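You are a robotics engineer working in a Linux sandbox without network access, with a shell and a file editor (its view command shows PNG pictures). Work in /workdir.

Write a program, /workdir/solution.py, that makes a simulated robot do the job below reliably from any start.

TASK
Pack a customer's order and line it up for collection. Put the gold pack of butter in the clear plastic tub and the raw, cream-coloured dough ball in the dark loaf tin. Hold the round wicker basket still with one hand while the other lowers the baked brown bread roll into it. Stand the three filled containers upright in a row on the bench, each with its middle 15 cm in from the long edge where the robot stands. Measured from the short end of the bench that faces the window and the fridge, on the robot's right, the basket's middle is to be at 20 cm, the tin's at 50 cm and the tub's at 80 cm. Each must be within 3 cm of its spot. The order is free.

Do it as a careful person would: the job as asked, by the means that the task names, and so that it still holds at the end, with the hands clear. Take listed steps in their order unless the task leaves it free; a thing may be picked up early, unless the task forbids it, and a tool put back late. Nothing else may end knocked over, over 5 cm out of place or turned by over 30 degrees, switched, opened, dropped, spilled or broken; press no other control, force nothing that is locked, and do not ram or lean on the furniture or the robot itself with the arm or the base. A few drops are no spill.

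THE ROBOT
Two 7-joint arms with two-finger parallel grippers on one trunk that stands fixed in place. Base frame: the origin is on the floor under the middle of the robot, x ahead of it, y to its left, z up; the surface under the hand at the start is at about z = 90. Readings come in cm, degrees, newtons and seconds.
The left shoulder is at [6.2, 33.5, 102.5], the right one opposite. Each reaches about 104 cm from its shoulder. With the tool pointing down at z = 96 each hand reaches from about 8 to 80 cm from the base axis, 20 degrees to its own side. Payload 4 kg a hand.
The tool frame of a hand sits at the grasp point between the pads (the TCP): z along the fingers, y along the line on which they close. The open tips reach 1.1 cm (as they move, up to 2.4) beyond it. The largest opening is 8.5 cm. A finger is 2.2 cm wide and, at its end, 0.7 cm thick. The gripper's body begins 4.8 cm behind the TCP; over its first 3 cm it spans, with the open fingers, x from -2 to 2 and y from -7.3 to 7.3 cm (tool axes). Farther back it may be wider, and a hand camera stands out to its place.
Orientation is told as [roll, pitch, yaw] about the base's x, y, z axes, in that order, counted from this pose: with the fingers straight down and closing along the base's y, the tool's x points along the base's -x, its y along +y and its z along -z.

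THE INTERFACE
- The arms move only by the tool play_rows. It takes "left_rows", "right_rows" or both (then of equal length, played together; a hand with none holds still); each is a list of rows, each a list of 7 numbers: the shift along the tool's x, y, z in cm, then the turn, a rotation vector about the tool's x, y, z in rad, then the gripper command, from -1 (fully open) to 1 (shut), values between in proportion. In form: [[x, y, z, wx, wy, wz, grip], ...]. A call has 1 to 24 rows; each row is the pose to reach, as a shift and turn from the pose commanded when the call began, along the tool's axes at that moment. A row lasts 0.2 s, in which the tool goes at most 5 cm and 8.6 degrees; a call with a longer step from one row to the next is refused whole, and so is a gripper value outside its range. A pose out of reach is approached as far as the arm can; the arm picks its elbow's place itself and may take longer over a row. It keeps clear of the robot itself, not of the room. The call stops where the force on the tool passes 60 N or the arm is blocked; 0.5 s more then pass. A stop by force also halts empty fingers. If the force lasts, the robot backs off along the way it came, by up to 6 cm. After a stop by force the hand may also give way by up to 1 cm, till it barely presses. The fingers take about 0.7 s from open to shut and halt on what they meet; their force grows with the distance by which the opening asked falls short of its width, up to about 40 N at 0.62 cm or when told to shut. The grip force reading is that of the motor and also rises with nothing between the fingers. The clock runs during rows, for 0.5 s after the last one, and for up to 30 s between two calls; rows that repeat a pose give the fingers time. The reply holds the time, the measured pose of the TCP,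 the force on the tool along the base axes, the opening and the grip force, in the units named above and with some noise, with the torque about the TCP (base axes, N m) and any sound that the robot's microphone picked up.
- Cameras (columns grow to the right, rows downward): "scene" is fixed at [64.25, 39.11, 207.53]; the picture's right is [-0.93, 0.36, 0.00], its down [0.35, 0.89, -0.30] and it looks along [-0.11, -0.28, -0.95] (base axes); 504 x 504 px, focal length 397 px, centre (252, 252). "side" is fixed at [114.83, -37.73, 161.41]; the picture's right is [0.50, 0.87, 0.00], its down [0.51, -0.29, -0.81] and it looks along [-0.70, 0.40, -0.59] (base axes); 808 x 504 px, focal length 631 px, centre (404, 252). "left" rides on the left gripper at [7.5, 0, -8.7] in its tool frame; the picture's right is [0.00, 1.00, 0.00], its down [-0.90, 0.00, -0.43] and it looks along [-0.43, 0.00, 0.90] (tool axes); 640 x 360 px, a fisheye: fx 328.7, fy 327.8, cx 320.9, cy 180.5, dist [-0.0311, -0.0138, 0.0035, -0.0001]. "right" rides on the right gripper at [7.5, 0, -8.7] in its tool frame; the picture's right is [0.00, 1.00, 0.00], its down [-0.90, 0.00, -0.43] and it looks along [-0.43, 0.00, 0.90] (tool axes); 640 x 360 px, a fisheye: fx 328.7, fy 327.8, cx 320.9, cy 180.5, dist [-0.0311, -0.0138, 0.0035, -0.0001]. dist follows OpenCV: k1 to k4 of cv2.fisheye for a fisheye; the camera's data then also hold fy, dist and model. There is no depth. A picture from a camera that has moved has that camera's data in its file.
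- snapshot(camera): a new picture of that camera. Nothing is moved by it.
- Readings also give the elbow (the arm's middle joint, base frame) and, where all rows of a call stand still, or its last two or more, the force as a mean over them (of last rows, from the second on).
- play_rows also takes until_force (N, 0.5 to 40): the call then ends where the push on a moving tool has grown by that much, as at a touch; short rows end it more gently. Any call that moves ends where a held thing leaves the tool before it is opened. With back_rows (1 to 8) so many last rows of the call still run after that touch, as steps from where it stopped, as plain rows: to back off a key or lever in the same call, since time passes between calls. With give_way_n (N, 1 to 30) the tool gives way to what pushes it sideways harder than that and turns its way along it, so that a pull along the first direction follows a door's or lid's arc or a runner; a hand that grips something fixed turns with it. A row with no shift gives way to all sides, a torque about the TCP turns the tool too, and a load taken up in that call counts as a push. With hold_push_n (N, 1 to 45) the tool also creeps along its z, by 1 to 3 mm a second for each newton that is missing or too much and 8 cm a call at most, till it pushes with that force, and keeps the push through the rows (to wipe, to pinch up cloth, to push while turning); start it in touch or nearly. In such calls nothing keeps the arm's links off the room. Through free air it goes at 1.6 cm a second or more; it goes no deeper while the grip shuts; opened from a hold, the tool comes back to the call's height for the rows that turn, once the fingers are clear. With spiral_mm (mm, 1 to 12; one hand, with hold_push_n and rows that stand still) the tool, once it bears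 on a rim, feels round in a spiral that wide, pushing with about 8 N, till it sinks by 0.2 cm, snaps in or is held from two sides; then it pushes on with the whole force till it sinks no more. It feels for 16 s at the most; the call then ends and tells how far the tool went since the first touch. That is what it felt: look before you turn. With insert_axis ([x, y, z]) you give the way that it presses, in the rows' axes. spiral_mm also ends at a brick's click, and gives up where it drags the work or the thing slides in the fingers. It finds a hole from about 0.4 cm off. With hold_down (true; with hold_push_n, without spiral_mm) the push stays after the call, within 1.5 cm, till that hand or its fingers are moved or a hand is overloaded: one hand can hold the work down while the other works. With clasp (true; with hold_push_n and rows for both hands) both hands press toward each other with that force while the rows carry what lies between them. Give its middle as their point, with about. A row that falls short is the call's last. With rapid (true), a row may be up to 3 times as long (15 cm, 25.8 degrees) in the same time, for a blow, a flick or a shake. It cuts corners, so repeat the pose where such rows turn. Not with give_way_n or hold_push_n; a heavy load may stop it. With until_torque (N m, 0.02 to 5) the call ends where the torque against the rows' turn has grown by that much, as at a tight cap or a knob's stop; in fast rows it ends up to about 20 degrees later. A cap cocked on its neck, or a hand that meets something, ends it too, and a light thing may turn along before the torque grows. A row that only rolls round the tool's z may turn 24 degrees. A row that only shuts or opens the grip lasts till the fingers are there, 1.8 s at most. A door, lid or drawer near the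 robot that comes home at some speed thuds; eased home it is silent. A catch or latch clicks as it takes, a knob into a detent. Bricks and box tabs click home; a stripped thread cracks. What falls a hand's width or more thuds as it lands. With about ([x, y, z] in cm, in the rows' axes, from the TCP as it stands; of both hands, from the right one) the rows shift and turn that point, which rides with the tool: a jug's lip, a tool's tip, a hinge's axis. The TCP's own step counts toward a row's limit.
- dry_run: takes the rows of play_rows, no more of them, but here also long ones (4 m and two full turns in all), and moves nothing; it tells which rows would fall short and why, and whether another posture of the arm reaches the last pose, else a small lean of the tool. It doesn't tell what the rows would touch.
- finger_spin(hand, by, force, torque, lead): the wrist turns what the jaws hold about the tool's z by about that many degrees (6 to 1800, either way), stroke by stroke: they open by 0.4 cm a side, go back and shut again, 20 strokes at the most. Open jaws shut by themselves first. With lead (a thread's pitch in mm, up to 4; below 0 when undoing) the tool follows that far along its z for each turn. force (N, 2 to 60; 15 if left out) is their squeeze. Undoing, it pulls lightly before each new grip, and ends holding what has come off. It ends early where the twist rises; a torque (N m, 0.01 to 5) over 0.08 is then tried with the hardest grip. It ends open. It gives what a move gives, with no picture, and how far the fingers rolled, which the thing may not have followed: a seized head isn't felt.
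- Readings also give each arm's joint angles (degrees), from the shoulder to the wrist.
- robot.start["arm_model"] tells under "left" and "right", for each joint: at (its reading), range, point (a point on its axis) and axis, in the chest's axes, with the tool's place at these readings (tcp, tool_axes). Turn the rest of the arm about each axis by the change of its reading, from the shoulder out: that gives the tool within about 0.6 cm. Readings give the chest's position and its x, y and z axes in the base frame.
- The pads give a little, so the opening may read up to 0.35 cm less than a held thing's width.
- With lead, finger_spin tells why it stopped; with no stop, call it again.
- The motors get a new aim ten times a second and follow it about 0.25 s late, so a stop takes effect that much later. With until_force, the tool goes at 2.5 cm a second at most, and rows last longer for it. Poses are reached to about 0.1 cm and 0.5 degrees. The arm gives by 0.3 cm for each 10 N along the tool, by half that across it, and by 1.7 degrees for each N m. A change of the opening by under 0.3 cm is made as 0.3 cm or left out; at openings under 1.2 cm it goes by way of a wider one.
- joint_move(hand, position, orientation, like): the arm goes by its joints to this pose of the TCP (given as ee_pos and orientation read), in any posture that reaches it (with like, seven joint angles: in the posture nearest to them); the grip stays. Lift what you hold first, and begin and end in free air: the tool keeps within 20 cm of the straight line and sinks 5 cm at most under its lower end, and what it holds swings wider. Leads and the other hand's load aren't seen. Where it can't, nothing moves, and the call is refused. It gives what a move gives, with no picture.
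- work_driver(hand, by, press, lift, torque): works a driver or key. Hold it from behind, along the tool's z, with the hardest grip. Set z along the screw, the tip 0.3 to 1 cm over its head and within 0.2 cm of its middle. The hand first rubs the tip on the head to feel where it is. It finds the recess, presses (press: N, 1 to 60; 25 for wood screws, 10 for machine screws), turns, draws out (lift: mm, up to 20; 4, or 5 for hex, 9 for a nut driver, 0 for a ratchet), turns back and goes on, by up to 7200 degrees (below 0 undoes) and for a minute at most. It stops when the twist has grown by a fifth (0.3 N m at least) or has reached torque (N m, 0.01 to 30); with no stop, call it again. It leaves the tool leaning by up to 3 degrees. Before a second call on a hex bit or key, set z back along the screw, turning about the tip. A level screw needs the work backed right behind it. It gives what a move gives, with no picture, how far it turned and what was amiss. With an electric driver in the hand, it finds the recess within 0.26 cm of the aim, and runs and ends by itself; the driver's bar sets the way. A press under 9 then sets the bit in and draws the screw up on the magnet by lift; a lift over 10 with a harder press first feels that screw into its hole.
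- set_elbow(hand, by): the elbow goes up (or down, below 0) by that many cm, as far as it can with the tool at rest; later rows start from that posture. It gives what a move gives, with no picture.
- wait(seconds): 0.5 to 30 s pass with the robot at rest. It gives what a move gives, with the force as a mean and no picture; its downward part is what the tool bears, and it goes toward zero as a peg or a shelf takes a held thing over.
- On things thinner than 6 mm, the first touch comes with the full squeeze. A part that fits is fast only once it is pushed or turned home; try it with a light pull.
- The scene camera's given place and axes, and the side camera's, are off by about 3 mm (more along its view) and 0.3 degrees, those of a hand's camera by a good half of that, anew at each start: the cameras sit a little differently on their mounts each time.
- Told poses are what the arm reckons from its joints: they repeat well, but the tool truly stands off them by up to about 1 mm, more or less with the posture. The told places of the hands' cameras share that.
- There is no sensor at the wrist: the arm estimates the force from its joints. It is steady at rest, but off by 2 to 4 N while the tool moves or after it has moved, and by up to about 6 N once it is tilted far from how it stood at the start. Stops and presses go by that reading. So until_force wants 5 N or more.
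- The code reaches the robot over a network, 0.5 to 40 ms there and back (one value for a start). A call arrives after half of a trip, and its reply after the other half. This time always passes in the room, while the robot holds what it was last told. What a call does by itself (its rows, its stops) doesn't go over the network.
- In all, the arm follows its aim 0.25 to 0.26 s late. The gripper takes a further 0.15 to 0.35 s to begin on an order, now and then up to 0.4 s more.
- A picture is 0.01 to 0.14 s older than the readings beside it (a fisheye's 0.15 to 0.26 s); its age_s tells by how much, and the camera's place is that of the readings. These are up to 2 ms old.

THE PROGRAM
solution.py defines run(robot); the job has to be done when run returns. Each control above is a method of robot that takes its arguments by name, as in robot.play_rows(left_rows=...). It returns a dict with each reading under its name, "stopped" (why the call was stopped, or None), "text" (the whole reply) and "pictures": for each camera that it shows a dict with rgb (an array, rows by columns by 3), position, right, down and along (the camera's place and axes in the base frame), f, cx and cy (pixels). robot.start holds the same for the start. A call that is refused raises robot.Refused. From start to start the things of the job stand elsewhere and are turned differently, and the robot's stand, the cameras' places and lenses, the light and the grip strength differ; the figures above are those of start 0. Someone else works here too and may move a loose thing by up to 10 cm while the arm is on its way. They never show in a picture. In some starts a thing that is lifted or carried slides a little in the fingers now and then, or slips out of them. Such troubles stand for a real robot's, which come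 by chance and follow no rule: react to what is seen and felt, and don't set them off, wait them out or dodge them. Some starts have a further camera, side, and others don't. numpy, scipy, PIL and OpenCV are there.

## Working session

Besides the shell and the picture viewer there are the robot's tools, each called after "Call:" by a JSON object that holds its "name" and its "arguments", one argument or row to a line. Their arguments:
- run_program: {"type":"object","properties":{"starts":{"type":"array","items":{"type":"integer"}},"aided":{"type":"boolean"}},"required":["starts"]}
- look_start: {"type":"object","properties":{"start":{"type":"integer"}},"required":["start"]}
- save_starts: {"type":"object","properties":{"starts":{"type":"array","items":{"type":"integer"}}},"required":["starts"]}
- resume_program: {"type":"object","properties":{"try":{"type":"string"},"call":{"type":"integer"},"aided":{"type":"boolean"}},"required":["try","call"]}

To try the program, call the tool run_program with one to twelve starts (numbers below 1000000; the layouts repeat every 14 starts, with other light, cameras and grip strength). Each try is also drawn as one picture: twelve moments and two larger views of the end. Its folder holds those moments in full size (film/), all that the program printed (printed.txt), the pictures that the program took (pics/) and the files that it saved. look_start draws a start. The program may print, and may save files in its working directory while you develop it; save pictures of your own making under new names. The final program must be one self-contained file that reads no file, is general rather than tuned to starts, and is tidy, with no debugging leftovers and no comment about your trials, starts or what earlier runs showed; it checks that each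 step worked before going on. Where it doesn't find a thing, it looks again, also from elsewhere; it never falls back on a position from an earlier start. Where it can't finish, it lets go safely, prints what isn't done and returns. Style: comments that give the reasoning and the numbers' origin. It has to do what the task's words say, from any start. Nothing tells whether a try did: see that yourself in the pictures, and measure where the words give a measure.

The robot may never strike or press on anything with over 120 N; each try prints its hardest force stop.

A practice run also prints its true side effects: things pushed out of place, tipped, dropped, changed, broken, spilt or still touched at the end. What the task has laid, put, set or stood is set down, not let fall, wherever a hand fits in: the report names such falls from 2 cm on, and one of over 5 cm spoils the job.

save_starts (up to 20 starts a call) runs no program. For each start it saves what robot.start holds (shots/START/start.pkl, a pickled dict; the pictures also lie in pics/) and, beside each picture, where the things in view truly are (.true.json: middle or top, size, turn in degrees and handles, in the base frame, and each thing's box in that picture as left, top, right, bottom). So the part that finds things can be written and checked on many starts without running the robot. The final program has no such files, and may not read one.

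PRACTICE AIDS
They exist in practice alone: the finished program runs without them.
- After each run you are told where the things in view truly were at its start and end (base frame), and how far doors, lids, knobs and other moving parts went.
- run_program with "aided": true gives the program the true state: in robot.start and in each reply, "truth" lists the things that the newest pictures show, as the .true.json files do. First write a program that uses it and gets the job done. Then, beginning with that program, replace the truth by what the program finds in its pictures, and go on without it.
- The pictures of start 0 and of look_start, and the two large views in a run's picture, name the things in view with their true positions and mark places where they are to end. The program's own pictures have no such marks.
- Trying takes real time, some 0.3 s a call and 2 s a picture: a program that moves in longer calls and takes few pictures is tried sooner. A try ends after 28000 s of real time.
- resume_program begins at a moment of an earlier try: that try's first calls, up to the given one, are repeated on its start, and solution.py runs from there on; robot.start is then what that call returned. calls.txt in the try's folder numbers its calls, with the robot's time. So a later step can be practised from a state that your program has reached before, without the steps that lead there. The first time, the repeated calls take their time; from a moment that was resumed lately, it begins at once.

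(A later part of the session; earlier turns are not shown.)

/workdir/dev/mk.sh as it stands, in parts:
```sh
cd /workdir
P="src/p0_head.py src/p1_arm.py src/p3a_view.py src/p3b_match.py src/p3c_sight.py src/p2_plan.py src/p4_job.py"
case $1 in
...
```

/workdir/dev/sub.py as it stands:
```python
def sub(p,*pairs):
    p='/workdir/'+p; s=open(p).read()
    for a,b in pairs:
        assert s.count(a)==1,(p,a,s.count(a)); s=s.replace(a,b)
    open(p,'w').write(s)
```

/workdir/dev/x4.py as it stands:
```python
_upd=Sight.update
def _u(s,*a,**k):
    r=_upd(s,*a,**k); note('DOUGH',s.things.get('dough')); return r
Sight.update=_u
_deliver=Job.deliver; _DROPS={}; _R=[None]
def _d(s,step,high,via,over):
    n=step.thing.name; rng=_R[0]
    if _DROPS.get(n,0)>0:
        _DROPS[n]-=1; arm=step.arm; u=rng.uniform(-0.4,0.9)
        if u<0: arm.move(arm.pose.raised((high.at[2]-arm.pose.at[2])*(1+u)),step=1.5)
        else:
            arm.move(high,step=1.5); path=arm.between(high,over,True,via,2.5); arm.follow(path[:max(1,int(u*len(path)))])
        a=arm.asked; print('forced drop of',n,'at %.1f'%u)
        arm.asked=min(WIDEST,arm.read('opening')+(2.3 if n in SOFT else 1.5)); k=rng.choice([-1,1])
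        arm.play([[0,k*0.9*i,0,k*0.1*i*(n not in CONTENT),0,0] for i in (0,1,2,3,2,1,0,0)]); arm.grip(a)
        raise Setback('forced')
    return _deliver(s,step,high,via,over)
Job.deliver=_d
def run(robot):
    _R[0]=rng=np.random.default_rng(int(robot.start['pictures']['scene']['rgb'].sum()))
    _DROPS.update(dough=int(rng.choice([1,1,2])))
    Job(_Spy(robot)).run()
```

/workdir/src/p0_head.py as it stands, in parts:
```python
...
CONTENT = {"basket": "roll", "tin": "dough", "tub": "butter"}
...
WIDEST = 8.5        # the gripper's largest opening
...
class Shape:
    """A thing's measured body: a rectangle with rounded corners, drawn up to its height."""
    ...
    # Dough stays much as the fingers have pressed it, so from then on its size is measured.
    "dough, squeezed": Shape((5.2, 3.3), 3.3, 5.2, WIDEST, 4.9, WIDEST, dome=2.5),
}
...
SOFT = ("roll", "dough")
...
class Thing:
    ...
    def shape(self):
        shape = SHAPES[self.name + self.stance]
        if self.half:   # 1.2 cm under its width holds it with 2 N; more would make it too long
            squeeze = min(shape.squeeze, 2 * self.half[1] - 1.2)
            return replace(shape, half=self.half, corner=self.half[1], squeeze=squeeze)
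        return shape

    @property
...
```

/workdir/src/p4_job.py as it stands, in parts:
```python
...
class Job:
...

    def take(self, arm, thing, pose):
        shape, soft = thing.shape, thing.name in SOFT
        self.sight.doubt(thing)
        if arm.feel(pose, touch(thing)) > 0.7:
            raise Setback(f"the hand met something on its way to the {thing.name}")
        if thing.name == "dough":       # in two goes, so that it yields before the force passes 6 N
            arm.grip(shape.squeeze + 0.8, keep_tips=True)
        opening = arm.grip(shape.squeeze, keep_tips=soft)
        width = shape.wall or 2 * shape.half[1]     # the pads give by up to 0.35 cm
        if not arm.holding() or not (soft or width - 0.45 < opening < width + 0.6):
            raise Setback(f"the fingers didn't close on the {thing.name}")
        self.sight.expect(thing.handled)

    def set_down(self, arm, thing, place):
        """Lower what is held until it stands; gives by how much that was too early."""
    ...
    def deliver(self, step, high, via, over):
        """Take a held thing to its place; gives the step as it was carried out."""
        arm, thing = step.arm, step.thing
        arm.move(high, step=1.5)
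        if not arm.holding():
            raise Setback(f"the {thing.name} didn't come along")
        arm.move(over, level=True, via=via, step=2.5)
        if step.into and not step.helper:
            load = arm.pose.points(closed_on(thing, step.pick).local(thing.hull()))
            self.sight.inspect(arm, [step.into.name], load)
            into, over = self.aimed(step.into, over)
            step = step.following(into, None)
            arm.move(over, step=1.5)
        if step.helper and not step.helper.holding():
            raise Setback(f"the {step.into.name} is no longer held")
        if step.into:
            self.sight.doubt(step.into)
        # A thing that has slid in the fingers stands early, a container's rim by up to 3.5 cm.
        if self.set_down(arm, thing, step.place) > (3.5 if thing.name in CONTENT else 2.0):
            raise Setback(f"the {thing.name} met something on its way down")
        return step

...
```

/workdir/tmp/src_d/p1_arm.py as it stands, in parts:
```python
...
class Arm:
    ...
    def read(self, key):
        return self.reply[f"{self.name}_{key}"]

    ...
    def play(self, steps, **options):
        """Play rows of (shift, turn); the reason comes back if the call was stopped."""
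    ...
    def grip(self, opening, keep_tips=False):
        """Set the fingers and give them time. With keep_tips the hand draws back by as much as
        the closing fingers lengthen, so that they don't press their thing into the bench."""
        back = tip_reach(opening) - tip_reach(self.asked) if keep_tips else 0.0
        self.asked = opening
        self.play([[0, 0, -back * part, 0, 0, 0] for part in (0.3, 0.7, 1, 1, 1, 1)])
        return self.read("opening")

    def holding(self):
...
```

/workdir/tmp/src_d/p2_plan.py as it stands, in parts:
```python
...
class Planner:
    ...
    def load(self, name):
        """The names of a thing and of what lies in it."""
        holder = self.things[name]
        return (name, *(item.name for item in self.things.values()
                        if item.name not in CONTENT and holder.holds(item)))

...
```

```bash
cd /workdir; python3 - <<'EOF'
import pickle,cv2,numpy as np
ims=[]
for n in (63,84,86,108,110,115):
    d=pickle.load(open(f'runs/047_start1/d{n:03d}.pkl','rb'))
    im=cv2.imdecode(d['pic']['png'],1)[...,::-1].copy()
    im=cv2.resize(im,(640,360)); cv2.putText(im,str(n),(5,25),0,0.9,(0,255,255),2); ims.append(im)
S=np.vstack([np.hstack(ims[i:i+2]) for i in (0,2,4)])
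cv2.imwrite('tmp/a.png',S[...,::-1] if False else cv2.cvtColor(S,cv2.COLOR_RGB2BGR)[...,::-1])
EOF
sed -n 60,195p src/p2_plan.py
```

```text
    hold: Pose = None       # and where

    def following(self, into, hold):
        """The same step for the container as it has been seen since."""
        goal = replace(self.goal, x=into.x, y=into.y, yaw=self.goal.yaw + into.yaw - self.into.yaw)
        return replace(self, into=into, hold=hold, goal=goal, place=self.place.carried(self.into, into))


@dataclass(frozen=True)
class Planner:
    """Judges poses and ways by the room round them, for one state of the bench."""
    arms: tuple
    bench: Bench
    things: dict
    clutter: Callable       # gives the distance of points from it, as seen from above
    clutter_height: float
    margin: float           # the least room that is accepted; under 1 cm it also takes more reach
    failed: list            # poses of the hand in steps that kept going wrong

    def after(self, moved):
        return replace(self, things=rearranged(self.things, moved))

    def filled(self, name):
        item = self.things.get(CONTENT.get(name))
        return item is not None and name in self.things and self.things[name].holds(item)

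    def placed(self, name, within=ON_SPOT):
        return name in self.things and self.things[name].apart(self.bench.spot(name)) < within

    def undone(self, within=ON_SPOT):
        empty = [name for name in CONTENT if not self.filled(name)]
        astray = [name for name in CONTENT if not self.placed(name, within)]
        return ([f"the {CONTENT[name]} is not in the {name}" for name in empty]
                + [f"the {name} is not on its spot" for name in astray])

    def load(self, name):
        """The names of a thing and of what lies in it."""
        holder = self.things[name]
        return (name, *(item.name for item in self.things.values()
                        if item.name not in CONTENT and holder.holds(item)))

    def room(self, points, skip=(), other=None):
        """Distance of points from the things, the clutter and the other arm's balls."""
        # Clutter is mostly lower than assumed, and its map is coarse: it counts for 1 cm less.
        room = slab(self.clutter(points), points[..., 2] - BENCH_Z - self.clutter_height) + 1.0
        for thing in self.things.values():
            if thing.name not in skip:
                room = np.minimum(room, thing.distance(points))
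        if other is not None:
            gaps = cdist(points.reshape(-1, 3), other[0]) - other[1]
            room = np.minimum(room, gaps.min(-1).reshape(room.shape) - 0.8)     # extra care
        return room

    def hand_room(self, poses, opening, touched, skip=(), other=None):
        """Least room round the hand at each pose. It is meant to be close to the touched things,
        so its pads may meet them and the rest has only to miss them."""
        middles, radii = hand_balls(opening)
        points = poses.points(middles)
        room = self.room(points, (*skip, *(thing.name for thing in touched)), other) - radii
        body, radii = points[..., PADS:, :], radii[PADS:]
        close = np.min([body[..., 2] - BENCH_Z] + [thing.distance(body) for thing in touched], axis=0)
        return np.minimum(room.min(-1), (close - radii).min(-1) + 1.3)

    def merit(self, arm, poses, opening, touched, skip=(), other=None):
        """How good poses are to come to and leave along the fingers; -inf where they won't do."""
        slack = np.minimum(arm.slack(poses), arm.slack(poses.hover()))
        merit, able = np.full(len(poses), -np.inf), np.flatnonzero(slack > self.margin - 1.0)
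        if len(able):
            way = stacked([poses[able].backed(by) for by in (0, 2, 4, 7, 10)])
            room = self.hand_room(way, opening, touched, skip, other).min(0)
            crossing = np.maximum(0, -arm.side * poses.at[able, 1])     # into the other arm's half
            merit[able] = np.where(room < self.margin, -np.inf, np.minimum(room, 3.0)
                                   + 0.4 * np.minimum(slack[able], 3.0) - crossing / 40)
        for pose in self.failed:    # what keeps going wrong is tried in another way, if there is one
            alike = np.linalg.norm(poses.axes - pose.axes, axis=(-2, -1)) < 0.15    # within 6 degrees
            merit -= 3.0 * (alike & (np.linalg.norm(poses.at - pose.at, axis=-1) < 2))
        return merit

    def way(self, step):
        """The lowest clear way for a step, as (lifted pose, corner or None, pose over the goal).
        A thing that is carried low comes to no harm if it slips."""
        arm, thing, wary = step.arm, step.thing, replace(self, clutter_height=TALL_CLUTTER)
        start = closed_on(thing, step.pick)
        hull, skip = start.local(thing.hull()), self.load(thing.name)
        other = step.helper and step.helper.balls(step.hold, step.into.shape.held)

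        def room(poses):
            hand = wary.hand_room(poses, thing.shape.held, (), skip, other)
            return np.minimum(hand, wary.room(poses.points(hull), skip, other).min(-1))

        chord = step.place.at - start.at
        aside = np.cross(UP, chord) / max(np.hypot(*chord[:2]), 1e-6)
        least = step.into.shape.height + 2.2 if step.into else 0    # it may slide in the fingers
        for lift in sorted({max(lift, least) for lift in (1.5, 4.0, 6.5, 9.0, 12.0)}):
            high = start.raised(lift - (thing.foot - BENCH_Z))
            over = step.place.raised(lift - (step.goal.foot - BENCH_Z))
            if step.helper:     # come down on a slant, from the side away from the holding hand
                over = Pose(over.at + 0.25 * (step.into.base - step.hold.at) * [1, 1, 0], over.axes)
            enough = min(1.2, room(high) - 0.1, max(room(over) - 0.1, self.margin))
            for offset in (0, -5, 5, -10, 10, -16, 16):
                via = (high.at + over.at) / 2 + offset * aside if offset else None
                path = arm.between(high, over, level=True, via=via, step=1.5)
                if (room(path).min() >= enough and arm.slack(path).min() > -1.0
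                        and (via is None or self.bench.inside(via) > 8)):
                    return high, via, over
        return None

    def best(self, steps):
        """The best of the steps that has a way; those far down the list aren't worth the time."""
        steps = sorted(steps, key=lambda step: -step.merit)[:12]
        return next((step for step in steps if self.way(step)), None)

    def free(self, goal, gap):
        hull = goal.hull()
        return (self.room(hull, self.load(goal.name)).min() > gap and self.bench.inside(hull).min() > 0
                and all(thing.beside(goal.base) > 0 and goal.beside(thing.base) > 0
                        for thing in self.things.values() if thing.name not in self.load(goal.name)))

    def shift(self, spot):
        """Carry a container by its rim to a spot, and stand it square to the bench."""
        thing, steps = self.things[spot.name], []
        grips, cost = rim_grips(thing)
        square = wrap(spot.yaw - thing.yaw, 180 if thing.name == "tin" else 90)
        turns = {"basket": (0, -30, 30), "tin": (square, 0), "tub": (square, 0)}[thing.name]
        for arm in self.arms:
            picks = self.merit(arm, grips, thing.shape.gape, [thing]) - cost
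            able = np.flatnonzero(picks > -np.inf)
            for rank, by in enumerate(turns):
                goal = replace(spot, yaw=thing.yaw + by)
                if not (len(able) and self.free(goal, max(self.margin, 0.6))):
                    continue
                places = grips[able].carried(thing, goal)
                merits = picks[able] - 1.5 * rank + self.merit(
                    arm, places, thing.shape.release, [goal], self.load(thing.name))
                for n in np.argsort(-merits)[:8]:
                    pick, place = grips[able[n]], places[n]
```

View /workdir/tmp/a.png

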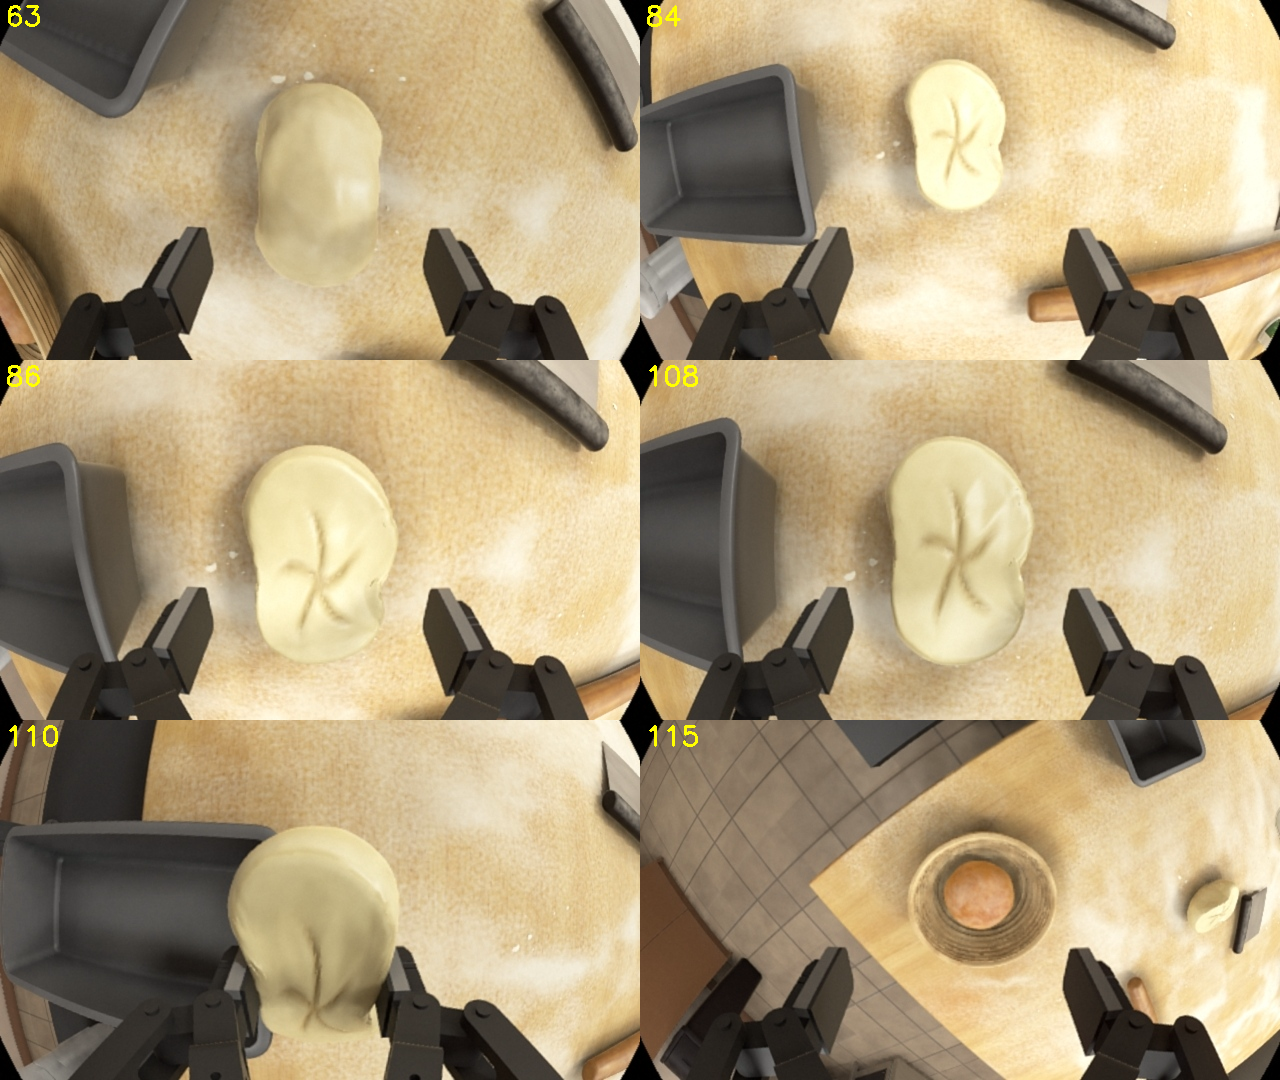

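```bash
cd /workdir; cat src/p3c_sight.py; sed -n 1,135p src/p3b_match.py; sed -n 215,260p src/p3b_match.py
```

```text
# ------------------------------------------------------------------------------------------------
# Looking
# ------------------------------------------------------------------------------------------------

# Poses of the left hand (x, y, yaw, pitch; the right one mirrors them) for a look over the bench:
# first over its two edges, then further afield, with the camera turned to look straight down.
VIEWPOINTS = (((40, 16, 0, 0), (39, 50, 50, 0)), ((58, 12, 180, -30), (56, 48, 180, -30)))
VIEW_Z = BENCH_Z + 33       # the hand's camera then sees some 90 by 45 cm
NEAR = 15.0                 # someone else moves a thing by 10 cm at the most


class Sight:
    """What is known of the bench, kept up to date from pictures."""

    def __init__(self, robot, arms):
        self.robot, self.arms = robot, arms
        # The fixed cameras, and by how much their told places have to be corrected.
        self.fixed = {camera: 0.0 for camera in ("scene", "side") if camera in robot.start["pictures"]}
        self.bench, self.clutter = None, Clutter()
        self.things = {}
        self.evidence = {name: [] for name in LOOKS}    # its best pictures since a thing last moved
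        self.sighted = set()        # the things that the latest look has borne out

    def views(self, cameras, load=None):
        self.robot.wait(seconds=0.5)        # a picture is up to 0.26 s older than its camera's place
        balls = [arm.balls(arm.pose, arm.read("opening"), arm.read("elbow")) for arm in self.arms]
        if load is not None:
            balls.append((np.vstack([load, load.mean(0)]), np.r_[np.full(len(load), 0.6), 2.6]))
        balls = [np.concatenate(parts) for parts in zip(*balls)]
        return [View(self.robot.snapshot(camera=camera)["pictures"][camera], balls,
                     self.fixed.get(camera, 0.0)) for camera in cameras]

    def settled(self, thing):
        """A thing at the height where it would rest; None where it can't be."""
        others = [other for other in self.things.values() if other.name != thing.name]
        # Two containers can't share a place, nor can two contents.
        rivals = [other for other in others
                  if other.name in self.sighted and (other.name in CONTENT) == (thing.name in CONTENT)]
        if self.bench.inside(thing.base) < 1 or any(other.overlaps(thing, -1.5) for other in rivals):
            return None
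        packed = thing.name not in CONTENT and any(other.holds(thing) for other in others)
        return replace(thing, foot=BENCH_Z + FLOOR * packed)

    def search(self, views, name, around):
        """The best match of a thing, near a place or else on the whole bench, and its sureness."""
        low, high = self.bench.corner[:2], (100, 85)        # as far as the arms reach
        if around:
            low, high = around.base[:2] - NEAR, around.base[:2] + NEAR
        best, most = None, 0.0
        known = self.things[name].stance if name in self.things else ""
        stances = [key[len(name):] for key in SHAPES if key.startswith(name)]
        for stance in sorted(stances, key=lambda stance: stance != known):
            found = guesses(views, Thing(name, 0, 0, stance=stance), low, high)
            for guess in filter(None, map(self.settled, found)):
                telling = best_views(views, guess)
                match = truest(telling, guess)
                sure = sureness(telling, match) - (0.05 if stance else 0)
                if sure > max(most, look_of(match).least + 0.05):
                    best, most = match, sure
            if most > 0.45:
                break
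        return best, most

    def track(self, views, name, everywhere):
        """See whether a thing is still where it was, else where it is, and measure its place."""
        prior = self.things.get(name)
        self.sighted.discard(name)
        for view in views:
            view.screens = [self.things[screen] for screen in OPAQUE if screen in self.things]
        found, sure, packed = None, 0.0, bool(prior) and prior.foot > BENCH_Z
        if prior:
            telling = best_views(views, prior)
            if not telling:
                return
            match = fit(telling, prior)
            sure = sureness(telling, match)
            if sure > (look_of(prior).packed if packed else look_of(prior).least):
                found = match
        if not found or not (packed or sure > 0.6):
            match, rival = self.search(views, name, None if everywhere else prior)
            if rival > sure + 0.12:
                found = match
        if not found:
            return
        # Older pictures still count unless it is further off than the errors of these explain.
        error = max(0.1, *(worth(view, found) for view in views)) ** -0.5
        if prior and not prior.differs(found, 0.5 + 1.6 * error):
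            found = prior
        else:
            self.evidence[name] = []
        self.evidence[name] = best_views(views + self.evidence[name], found)
        found = truest(self.evidence[name], found)
        if prior:       # of the yaws at which it looks the same, the one nearest to what was known
            turned = wrap(found.yaw - prior.yaw, LOOKS[name].period or 1e-6)
            found = replace(found, yaw=prior.yaw + turned)
        self.things = rearranged(self.things, self.settled(found) or found)
        self.sighted.add(name)

    def take_in(self, views, everywhere):
        self.sighted = set()
        for name in LOOKS:      # the containers come first, as they may hide or hold the rest
            self.track(views, name, everywhere)
        self.clutter.update(views, self.things.values(), self.bench)

    def views_at_rest(self):
        for arm in self.arms:
            arm.withdraw()
        for arm in self.arms:
            arm.retire()
        return self.views([*self.fixed, *(arm.name for arm in self.arms)])

    def views_from(self, arm, poses):
        views = []
        for pose in poses:
            arm.visit(pose)
            views += self.views([arm.name])
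        arm.retire()
        return views

    def views_from_above(self, thing):
        """From 30 cm, and as near as can be to a pitch of -25 degrees, which looks straight down."""
        place = thing.base + 20 * UP
        arm = min(self.arms, key=lambda arm: np.linalg.norm(place - arm.shoulder))
        x, y, _ = arm.shoulder - place
        yaw = np.degrees(np.arctan2(y, x))
        poses = [Pose(place, pitched(yaw, pitch)) for pitch in (-25, -10, -40, 0)]
        return self.views_from(arm, [max(poses, key=lambda pose: min(arm.slack(pose), 0))])

    def update(self):
        """Take the hands out of the way and look with all cameras."""
        self.take_in(self.views_at_rest(), everywhere=False)

    def calibrate(self, views):
        """A fixed camera misplaces all things alike, by up to 2 cm; the hands' closer pictures tell
        by how much."""
        things = [self.things[name] for name in self.sighted]
        for camera, view in zip(self.fixed, views):
            errors = [thing.base - fit([view], thing).base for thing in things if worth(view, thing)]
            if len(errors) > 2:
                view.eye += np.median(errors, axis=0)
                self.fixed[camera] += np.median(errors, axis=0)

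    def doubtful(self, name):
        """Whether a thing needs a close look: a faint match may be something else, or flour, and
        the dough's narrow side can't be told from afar."""
        thing, views = self.things[name], self.evidence[name]
        close = any(clarity(view, thing.base) > 2.9 for view in views)      # as from 40 cm above
        return not close and (name == "dough" or sureness(views, thing) < 0.45)

    def survey(self):
        """Look over the bench with the hands' cameras too, and further afield if need be."""
        views = []
        for viewpoints in VIEWPOINTS:
            for arm in self.arms:
                views += self.views_from(arm, [
                    Pose(np.array([x, arm.side * y, VIEW_Z]), pitched(arm.side * yaw, pitch))
                    for x, y, yaw, pitch in viewpoints])
            at_rest = self.views_at_rest()
            views += at_rest
            self.bench = self.bench or find_bench(views)
            if not self.bench:
                continue
            self.take_in(views, everywhere=True)
            self.calibrate(at_rest)
            for name in 2 * list(LOOKS):    # a close look may turn up another match
                if name in self.sighted and self.doubtful(name):
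                    views += self.views_from_above(self.things[name])
                    self.track(views, name, everywhere=True)
            sighted = self.sighted
            self.update()       # in case a thing was moved in the meantime
            self.sighted |= sighted
            if len(self.sighted) == len(LOOKS):
                return
        # What was seen being packed is still taken to be there; anything else is lost.
        self.things = {name: thing for name, thing in self.things.items()
                       if name in self.sighted or thing.foot > BENCH_Z}

    def inspect(self, arm, names, load=None):
        """Look at some things from where a hand is; load is the hull of what it carries."""
        views = self.views([arm.name, "scene"], load)
        for name in LOOKS:
            if name in names and name in self.things:
                self.track(views, name, everywhere=False)

    def doubt(self, thing):
        """A thing is about to be touched, which voids the pictures of it and of what it holds."""
        for name, other in self.things.items():
            if name == thing.name or thing.holds(other):
                self.evidence[name] = []

    def expect(self, moved):
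        self.things = rearranged(self.things, moved)


# ------------------------------------------------------------------------------------------------
# Finding things, the bench and clutter in pictures
# ------------------------------------------------------------------------------------------------

@dataclass(frozen=True)
class Look:
    """How a thing shows in a picture; the numbers are measured from pictures of it."""
    sign: Callable      # of lightness, redness and yellowness; higher on the thing than round it
    faint: float        # a step of this size in the sign counts as half of a sure edge
    tones: tuple        # the ranges of lightness, redness and yellowness inside its outline
    least: float        # the sureness from which on it counts as seen
    period: float = 0   # the turn after which it looks the same; 0 for round things
    band: float = 0     # where only its rim stands out: the rim's width
    packed: float = 0.15    # less will do in a container, where nothing else has its colour


# Where a sign is cut off, more would only bring out the thing's print or the grain of the wood.
LOOKS = {
    "tin": Look(lambda light, red, yellow: np.minimum(-0.5 * light - 2 * yellow, 0.75), 0.2,
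                ((-2.0, -0.25), (-0.2, 0.08), (-0.4, 0.02)), 0.2, 180),
    # Its rim is lighter than the shade beside it, and than the weave inside.
    "basket": Look(lambda light, red, yellow: light, 0.05,
                   ((-0.7, 0.25), (-0.04, 0.2), (-0.04, 0.2)), 0.3, band=0.6),
    # The clear lip draws whatever is behind it toward a light grey.
    "tub": Look(lambda light, red, yellow: -np.hypot(0.6 * (light + 0.1), red + yellow + 0.5), 0.03,
                ((-0.4, 0.25), (-0.1, 0.1), (-0.17, 0.04)), 0.22, 180, band=1.45),
    "butter": Look(lambda light, red, yellow: np.minimum(yellow, 0.6), 0.2,
                   ((-1.5, 0.25), (-0.08, 0.3), (0.2, 3.0)), 0.22, 180),
    "roll": Look(lambda light, red, yellow: np.maximum(3 * red - 0.3 * light, 0.1), 0.1,
                 ((-0.7, 0.15), (0.1, 0.4), (-0.05, 0.35)), 0.3),
    # Lighter than wood, and more yellow for its redness than wood or flour are.
    "dough": Look(lambda light, red, yellow: light - 3 * red + 1.3 * yellow, 0.1,
                  ((-0.2, 0.4), (-0.13, 0.02), (-0.18, 0.12)), 0.35, 180),
}
# The roll's underside is hardly browned, and much like the bench and the basket's floor: it is only
# a little more yellow and lighter than the shade round it.
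UNDERSIDE = Look(lambda light, red, yellow: np.minimum(yellow, 0.45) - 0.8 * red + 0.18 * light, 0.05,
                 ((-0.4, 0.3), (-0.04, 0.22), (0.08, 0.42)), 0.33, packed=0.38)


def look_of(thing):
    return UNDERSIDE if thing.stance == UPSIDE_DOWN else LOOKS[thing.name]


@cache
def body(name, shape):
    """Points whose outline is what the cameras see of a thing, in its own axes."""
    if name == "basket":
        rings = [(6.3, (8.82, 8.82), 8.82)]
    elif name == "tub":
        rings = [(9.85, (8.75, 8.1), 3.7)]
    elif name == "tin":
        rings = [(0.0, (9.6, 3.6), 1.0), (6.7, (12.55, 6.55), 1.7)]
    elif name in SOFT:          # rounded above and below its belly
        rings = [(shape.belly + np.sin(a) * (shape.height + 0.3 - shape.belly if a > 0 else shape.belly),
                  np.cos(a) * np.array(shape.half), np.cos(a) * shape.corner)
                 for a in np.radians([-60, -30, 0, 15, 30, 45, 60, 75])]
    else:
        rings = [(z, shape.half, shape.corner) for z in (0.15, shape.height - 0.15)]
    return np.vstack([np.c_[points, np.full(len(points), z)] for z, half, corner in rings
                      for points in [outline(half, corner, 0.5)[0]]])


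def contour_height(thing):
    shape = thing.shape
    rim = body(thing.name, shape)[-1, 2]
    return thing.foot + (rim if thing.name in CONTENT else max(shape.height / 2, shape.belly))


def contour(thing, eye, count):
    """Evenly spaced points on a thing's outline as seen from eye, and their outward normals."""
    z = contour_height(thing)
    rays = body(thing.name, thing.shape) @ thing.axes.T + thing.base - eye
    flat = eye + rays * ((z - eye[2]) / rays[:, 2:])
    loop = flat[cv2.convexHull(flat[:, :2].astype(np.float32), returnPoints=False).ravel()]
    points = evenly(loop, count)
    normals = np.cross(np.roll(points, -1, 0) - np.roll(points, 1, 0), UP)
    return points, normals / np.linalg.norm(normals, axis=1, keepdims=True)


def slope(values, width, axis=-1):
    """The height of the step down at each place, for steps that are blurred by about width."""
    orders = [int(n == axis % values.ndim) for n in range(values.ndim)]
    return -2.5 * np.ravel(width)[-1] * ndimage.gaussian_filter(values, width, order=orders)


def clarity(view, points):
    """A picture shows a place the better the nearer it is, and the more from above."""
    rays = view.eye - points
    return view.pixel_size(points) ** -0.5 * (rays[..., 2] / np.linalg.norm(rays, axis=-1)) ** 3


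def precision(view, points, normals):
    """One over the squared error that is to be expected of an edge's place in a picture.

    A camera is off by up to 0.3 degrees and a few mm. Where the line of sight slants across the
    edge this grows, and an error of the edge's height is added."""
    rays = view.eye - points
    slant = (rays * normals).sum(-1) / rays[..., 2]
    camera = 0.12 + 0.005 * np.linalg.norm(rays, axis=-1)
    return 1 / (camera ** 2 * (1 + slant ** 2) + (0.7 * slant) ** 2)


def worth(view, thing):
    """How well a picture tells a thing's place; under a third of the outline is of no use."""
    points, normals = contour(thing, view.eye, 40)
    shown = view.read(points[None])[1][0]
    return np.mean(shown * precision(view, points, normals)) if shown.mean() > 0.35 else 0.0


def best_views(views, thing):
    """The few pictures that tell most about a thing. Those from one place share their errors, so
    only one of them is taken: among equals the first."""
    best = []
    for value, view in sorted(((worth(view, thing), view) for view in views), key=lambda each: -each[0]):
        if value > 0 and all(np.linalg.norm(view.eye - other.eye) > 3 for other in best):
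            best.append(view)
    return best[:5]


SPACING = 0.08
ACROSS = np.arange(-50, 41) * SPACING   # where a picture is read across an outline


def crossings(view, thing):
    """Lines across a thing's outline: their places and directions, how sure an edge is along each,
    the tones along it, and what of it is seen."""
    look = look_of(thing)
    points, normals = contour(thing, view.eye, 240)
    tones, seen = view.read(points[:, None] + ACROSS[:, None] * normals[:, None])
    # Each three neighbouring lines are merged, against the grain of the picture.
    sign = look.sign(*tones).reshape(80, 3, -1).mean(1)
    # The blur grows with the distance, as the error of a camera's calibration does.
    width = (0.1 + 0.002 * np.linalg.norm(thing.base - view.eye)) / SPACING
    seen = ndimage.minimum_filter1d(seen.reshape(80, 3, -1).all(1), 1 + 2 * round(1.5 * width))
    if thing.name == "tub" or thing.stance:
        turned = fit(views, replace(match, yaw=match.yaw + 90))
        if sureness(views, turned) > sureness(views, match) + 0.02:
            return turned
    return match


def edge_map(views, points, sign, faint, width):
    """How sure a downward edge of a sign is along x and y, at each point of a square grid."""
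    cell = points[1, 0, 0] - points[0, 0, 0]
    edges, weights = 0.0, 1e-6
    for view in views:
        tones, seen = view.read(points, blur=0.4 * cell / view.pixel_size(points).min())
        step = np.stack([slope(sign(*tones), (width, width), axis) for axis in (0, 1)], -1)
        part = (ndimage.minimum_filter(seen, 5) * clarity(view, points))[..., None]
        edges = edges + part * step / (np.linalg.norm(step, axis=-1, keepdims=True) + faint)
        weights = weights + part
    return (edges / weights).astype(np.float32)


def guesses(views, thing, low, high):
    """The four likeliest poses of a thing with its middle between two corners, to about a cm."""
    look, cell = look_of(thing), 0.4
    rim = round((np.hypot(*thing.shape.half) + 1) / cell)
    xs, ys = (np.arange(a - rim * cell, b + rim * cell, cell) for a, b in zip(low, high))
    edges = edge_map(views, grid(xs, ys, contour_height(thing)), look.sign, look.faint,
                     0.8 if look.band else 1.3)
    yaws = np.arange(0, look.period, 60 / thing.shape.half[0]) if look.period else [0.0]
    scores = []
    for yaw in yaws:
        spots, normals = contour(replace(thing, x=0, y=0, yaw=yaw), 1e4 * UP, 400)
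        pattern = np.zeros((2 * rim + 1, 2 * rim + 1, 2), np.float32)
        for inset, sense in [(0, 1), (look.band, -1)] if look.band else [(0, 1)]:
            cells = np.round((spots - inset * normals)[:, :2] / cell).astype(int) + rim
            np.add.at(pattern, tuple(cells.T), sense * normals[:, :2])
        scores.append(cv2.matchTemplate(edges, pattern, cv2.TM_CCORR))
    best, which = np.max(scores, axis=0), np.argmax(scores, axis=0)
    peaks = np.argwhere(best == ndimage.maximum_filter(best, 11))
    peaks = peaks[np.argsort(-best[tuple(peaks.T)])[:4]]
    return [replace(thing, x=xs[i + rim], y=ys[k + rim], yaw=yaws[which[i, k]]) for i, k in peaks]


def find_bench(views):
    """The two straight edges, at a right angle, where light wood ends toward the robot and toward
    its right. None if they don't show."""
    cell = 0.25
```

```bash
cd /workdir; for s in 8 11 26 35; do echo == $s; awk '/STEP/{on=($0~/dough>tin/)} on && (/until_force/ || /forced/ || /Trying/ || /STEP/ || (/^  \./ && $0 !~ /o 8\.[45]/))' runs/047_start$s/log.txt | sed 's/J \[[^]]*\]//; s/F \[[^]]*\]//' | cut -c1-150; done
```

```text
== 8
STEP r dough>tin (73 -13 y-214 l24)>(40 -5 y-270 l24) m5.1
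  . 230.2 r 7 [73.47, -13.37, 91.95]  o 8.53 0.2  {'until_force': 6.0}  
  . 232.0 r 6 [73.26, -13.2, 92.73]  o 6.16 5.4    
  . 234.1 r 6 [73.2, -13.16, 92.91]  o 5.33 5.3    
  . 236.0 r 7 [73.04, -12.98, 101.85]  o 5.26 2.1    
  . 237.9 r 7 [56.81, -9.21, 102.15]  o 5.26 2.2    
forced drop of dough at 0.5
  . 241.2 r 8 [56.84, -9.21, 102.14]  o 7.63 0.2    
  . 243.3 r 6 [56.84, -9.21, 102.14]  o 5.26 0.0    
  . 246.4 r 6 [56.84, -9.2, 102.15]  o 4.72 0.1    
Trying anew: forced.
STEP r dough>tin (57 -9 y-37 l8)>(40 -6 y-89 l8) m3.6
  . 280.1 r 7 [57.42, -10.0, 91.79]  o 8.53 0.0  {'until_force': 6.0}  
  . 281.9 r 6 [57.51, -10.01, 92.62]  o 5.8 2.5    
  . 284.0 r 6 [57.56, -10.08, 92.82]  o 5.0 3.6    
  . 285.3 r 4 [57.59, -10.13, 98.42]  o 4.97 2.1    
forced drop of dough at -0.4
  . 287.9 r 8 [57.5, -10.09, 98.41]  o 7.24 0.2    
  . 290.1 r 6 [57.55, -10.08, 98.42]  o 4.97 0.1    
  . 293.2 r 6 [57.54, -10.08, 98.42]  o 4.46 0.1    
Trying anew: forced.
STEP r dough>tin (58 -9 y-44 l16)>(40 -6 y-89 l16) m5.0
  . 379.4 r 7 [57.5, -9.36, 91.86]  o 8.5 0.1  {'until_force': 6.0}  
  . 381.1 r 6 [57.67, -9.48, 92.62]  o 5.65 2.0    
  . 383.2 r 6 [57.72, -9.55, 92.81]  o 4.75 4.3    
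  . 385.2 r 7 [57.79, -9.57, 102.1]  o 4.72 3.0    
  . 387.3 r 8 [40.38, -5.8, 101.99]  o 4.72 2.2    
  . 389.5 r 1 [40.27, -5.79, 102.09]  o 4.72 2.7    
  . 393.3 r 10 [40.31, -5.83, 93.94]  o 4.75 3.0  {'until_force': 6.0}  
== 11
STEP r dough>tin (73 -13 y-216 l24)>(40 -5 y-270 l24) m3.2
Trying anew: there is no room to take the dough as planned.
STEP r dough>tin (73 -13 y-216 l24)>(40 -5 y-270 l24) m5.0
  . 239.2 r 7 [73.35, -13.05, 91.9]  o 8.53 0.0  {'until_force': 6.0}  
  . 240.9 r 6 [73.11, -12.88, 92.66]  o 6.15 4.7    
  . 243.1 r 6 [73.09, -12.85, 92.82]  o 5.35 5.3    
  . 244.8 r 6 [73.04, -12.79, 101.27]  o 5.28 3.3    
forced drop of dough at -0.1
  . 247.4 r 8 [73.04, -12.81, 101.26]  o 7.55 0.1    
  . 249.9 r 6 [73.08, -12.82, 101.3]  o 5.28 0.0    
  . 252.9 r 6 [73.08, -12.82, 101.29]  o 4.67 0.1    
Trying anew: forced.
STEP r dough>tin (73 -13 y-213 l16)>(40 -6 y-270 l16) m4.9
  . 358.3 r 7 [73.26, -12.83, 91.88]  o 8.53 0.1  {'until_force': 6.0}  
  . 360.1 r 6 [72.99, -12.69, 92.68]  o 5.75 1.5    
  . 362.2 r 6 [72.99, -12.69, 92.88]  o 5.0 4.1    
  . 364.3 r 7 [73.08, -12.61, 102.03]  o 4.95 2.4    
  . 366.1 r 14 [57.57, -9.34, 102.14]  o 4.88 0.1   stopped in row 7 (right hand): the held thing left the tool; the commanded pose is now the measure
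  . 369.3 r 6 [57.57, -9.34, 102.12]  o 4.35 0.0    
Trying anew: stopped in row 7 (right hand): the held thing left the tool; the commanded pose is now the measured one.
STEP r dough>tin (61 -10 y-54 l0)>(40 -6 y-90 l0) m6.7
Trying anew: the dough is not to be seen where it was.
STEP r dough>tin (61 -10 y-234 l0)>(40 -6 y-270 l0) m6.7
  . 518.6 r 7 [61.42, -9.85, 91.53]  o 8.53 0.1  {'until_force': 6.0}  
  . 520.3 r 6 [61.41, -9.75, 92.47]  o 5.72 0.4    
  . 522.5 r 6 [61.39, -9.79, 92.57]  o 5.0 3.0    
  . 525.2 r 7 [61.49, -9.71, 101.88]  o 4.92 1.4    
  . 527.5 r 9 [40.46, -5.95, 101.69]  o 4.92 2.1    
  . 530.5 r 1 [40.49, -5.72, 101.79]  o 4.92 1.5    
  . 534.3 r 9 [40.51, -5.89, 93.71]  o 4.95 2.2  {'until_force': 6.0}  
== 26
STEP l dough>tin (73 -8 y144 l24)>(40 -0 y90 l24) m5.6
  . 197.5 l 7 [73.24, -8.12, 92.02]  o 8.47 0.3  {'until_force': 6.0}  
  . 199.2 l 6 [72.96, -7.94, 92.71]  o 6.12 4.8    
  . 202.2 l 6 [72.89, -7.87, 92.87]  o 5.33 4.5    
  . 204.6 l 7 [72.89, -7.7, 101.98]  o 4.8 1.6    
  . 205.5 l 6 [69.92, -7.11, 102.11]  o 5.04 0.1   stopped in row 2 (left hand): the held thing left the tool; the commanded pose is now the measured 
forced drop of dough at 0.5
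  . 208.2 l 8 [69.95, -7.16, 102.13]  o 7.37 0.0    
  . 210.3 l 6 [69.95, -7.16, 102.13]  o 5.23 0.0    
  . 213.4 l 6 [69.95, -7.16, 102.12]  o 4.75 0.1    
Trying anew: forced.
STEP l dough>tin (73 -8 y129 l24)>(40 -0 y90 l24) m5.9
  . 241.7 l 7 [72.97, -8.15, 92.07]  o 8.52 0.1  {'until_force': 6.0}  
  . 243.4 l 6 [72.73, -7.91, 92.79]  o 5.76 1.4    
  . 246.0 l 6 [72.7, -7.82, 92.92]  o 4.97 1.3    
  . 248.1 l 7 [72.6, -7.77, 102.03]  o 4.97 1.4    
  . 251.4 l 14 [39.99, 0.0, 102.11]  o 4.97 1.4    
  . 253.5 l 1 [39.96, -0.14, 102.04]  o 4.97 1.2    
  . 257.2 l 9 [40.1, -0.14, 94.01]  o 4.99 2.5  {'until_force': 6.0}  
== 35
STEP r dough>tin (83 -18 y-212 l32)>(50 -11 y-90 l32) m3.3
  . 236.5 r 7 [83.31, -18.06, 92.03]  o 8.53 0.1  {'until_force': 6.0}  
  . 238.2 r 6 [82.94, -17.75, 92.7]  o 6.16 4.6    
  . 240.2 r 6 [82.86, -17.71, 92.87]  o 5.36 5.4    
  . 242.2 r 7 [82.81, -17.72, 101.96]  o 5.28 3.2    
  . 244.2 r 4 [76.05, -16.36, 102.05]  o 5.25 2.7    
forced drop of dough at 0.2
  . 246.7 r 8 [76.09, -16.31, 102.07]  o 7.57 0.0    
  . 248.8 r 6 [76.08, -16.29, 102.11]  o 5.25 0.1    
  . 251.9 r 6 [76.08, -16.29, 102.12]  o 4.73 0.2    
Trying anew: forced.
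STEP r dough>tin (77 -17 y-183 l16)>(50 -11 y-89 l16) m6.5
  . 285.4 r 7 [76.37, -16.53, 91.8]  o 8.53 0.0  {'until_force': 6.0}  
  . 287.1 r 6 [76.08, -16.45, 92.61]  o 5.8 1.3    
  . 289.2 r 6 [76.09, -16.46, 92.78]  o 4.99 5.2    
  . 291.4 r 5 [76.05, -16.47, 100.03]  o 4.99 2.0    
forced drop of dough at -0.2
  . 293.3 r 8 [76.25, -14.25, 100.01]  o 7.28 0.2    
  . 295.4 r 6 [76.24, -14.24, 100.01]  o 4.89 0.1    
  . 298.6 r 6 [76.24, -14.25, 100.01]  o 4.39 0.0    
Trying anew: forced.
STEP r dough>tin (76 -17 y-187 l24)>(50 -11 y-90 l24) m6.1
  . 381.2 r 7 [76.19, -16.69, 91.96]  o 8.48 0.1  {'until_force': 6.0}  
  . 382.9 r 6 [75.84, -16.63, 92.69]  o 5.67 0.0    
  . 384.7 r 6 [75.79, -16.57, 92.88]  o 5.04 2.4   stopped in row 6 (right hand): the held thing left the tool; the commanded pose is now the measured
  . 386.6 r 7 [75.69, -16.67, 102.05]  o 4.99 1.8    
  . 390.6 r 14 [50.3, -11.21, 102.03]  o 4.99 1.3    
  . 392.8 r 1 [50.24, -11.37, 102.16]  o 4.99 1.8    
  . 396.6 r 10 [50.17, -11.25, 93.91]  o 4.99 2.9  {'until_force': 6.0}  
```

```bash
cd /workdir; python3 - <<'EOF'
exec(open('dev/sub.py').read())
sub('src/p0_head.py',
('Shape((5.2, 3.3), 3.3, 5.2, WIDEST, 4.9, WIDEST, dome=2.5)','Shape((5.3, 3.2), 3.2, 5.2, WIDEST, 5.2, WIDEST, dome=2.5)'),
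('''        if self.half:   # 1.2 cm under its width holds it with 2 N; more would make it too long
            squeeze = min(shape.squeeze, 2 * self.half[1] - 1.2)
            return replace(shape, half=self.half, corner=self.half[1], squeeze=squeeze)
        return shape
''','''        return replace(shape, half=self.half, corner=self.half[1]) if self.half else shape
'''))
sub('src/p4_job.py',
('''    def take(self, arm, thing, pose):
        shape, soft = thing.shape, thing.name in SOFT
''','''    def close_on(self, arm, thing):
        squeeze = thing.shape.squeeze
        if thing.name != "dough":
            arm.grip(squeeze, keep_tips=thing.name in SOFT)
            return
        # Pressed in two goes, dough yields before the force passes 6 N. If it has been pressed
        # before, it takes more of them until it resists; 1.2 cm more and it still fits the tin.
        for more in (-0.8, 0, 0.4, 0.8, 1.2):
            arm.grip(squeeze - more, keep_tips=True)
            if more >= 0 and arm.read("finger_force") > 3:
                return

    def take(self, arm, thing, pose):
        shape, soft = thing.shape, thing.name in SOFT
'''),
('''        if thing.name == "dough":       # in two goes, so that it yields before the force passes 6 N
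            arm.grip(shape.squeeze + 0.8, keep_tips=True)
        opening = arm.grip(shape.squeeze, keep_tips=soft)
        width = shape.wall or 2 * shape.half[1]     # the pads give by up to 0.35 cm
''','''        self.close_on(arm, thing)
        opening = arm.read("opening")
        width = shape.wall or 2 * shape.half[1]     # the pads give by up to 0.35 cm
'''),
('''        # A thing that has slid in the fingers stands early, a container's rim by up to 3.5 cm.
        if self.set_down(arm, thing, step.place) > (3.5 if thing.name in CONTENT else 2.0):
''','''        # A thing that has slid in the fingers stands early; a container or dough that has also
        # tipped, by up to 3.5 cm.
        if self.set_down(arm, thing, step.place) > (3.5 if thing.name in (*CONTENT, "dough") else 2.0):
'''))
sub('src/p1_arm.py',
('''        self.play([[0, 0, -back * part, 0, 0, 0] for part in (0.3, 0.7, 1, 1, 1, 1)])
        return self.read("opening")
''','''        self.play([[0, 0, -back * part, 0, 0, 0] for part in (0.3, 0.7, 1, 1, 1, 1)])
'''))
sub('src/p2_plan.py',
('''        least = step.into.shape.height + 2.2 if step.into else 0    # it may slide in the fingers
''','''        # A content may slide in the fingers, and dough that tips in them hangs up to 3 cm lower.
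        least = step.into.shape.height + (4.0 if thing.name == "dough" else 2.2) if step.into else 0
'''))
EOF
grep -n "\.grip(" src/*.py; sh dev/mk.sh dev dev/x4.py; awk 'length>105' src/*.py
```

```text
src/p1_arm.py:215:            self.grip(max(self.asked - 0.5, 0.0))
src/p4_job.py:64:            arm.grip(squeeze, keep_tips=thing.name in SOFT)
src/p4_job.py:69:            arm.grip(squeeze - more, keep_tips=True)
src/p4_job.py:95:        arm.grip(max(arm.asked, thing.shape.release))
1663 solution.py
```

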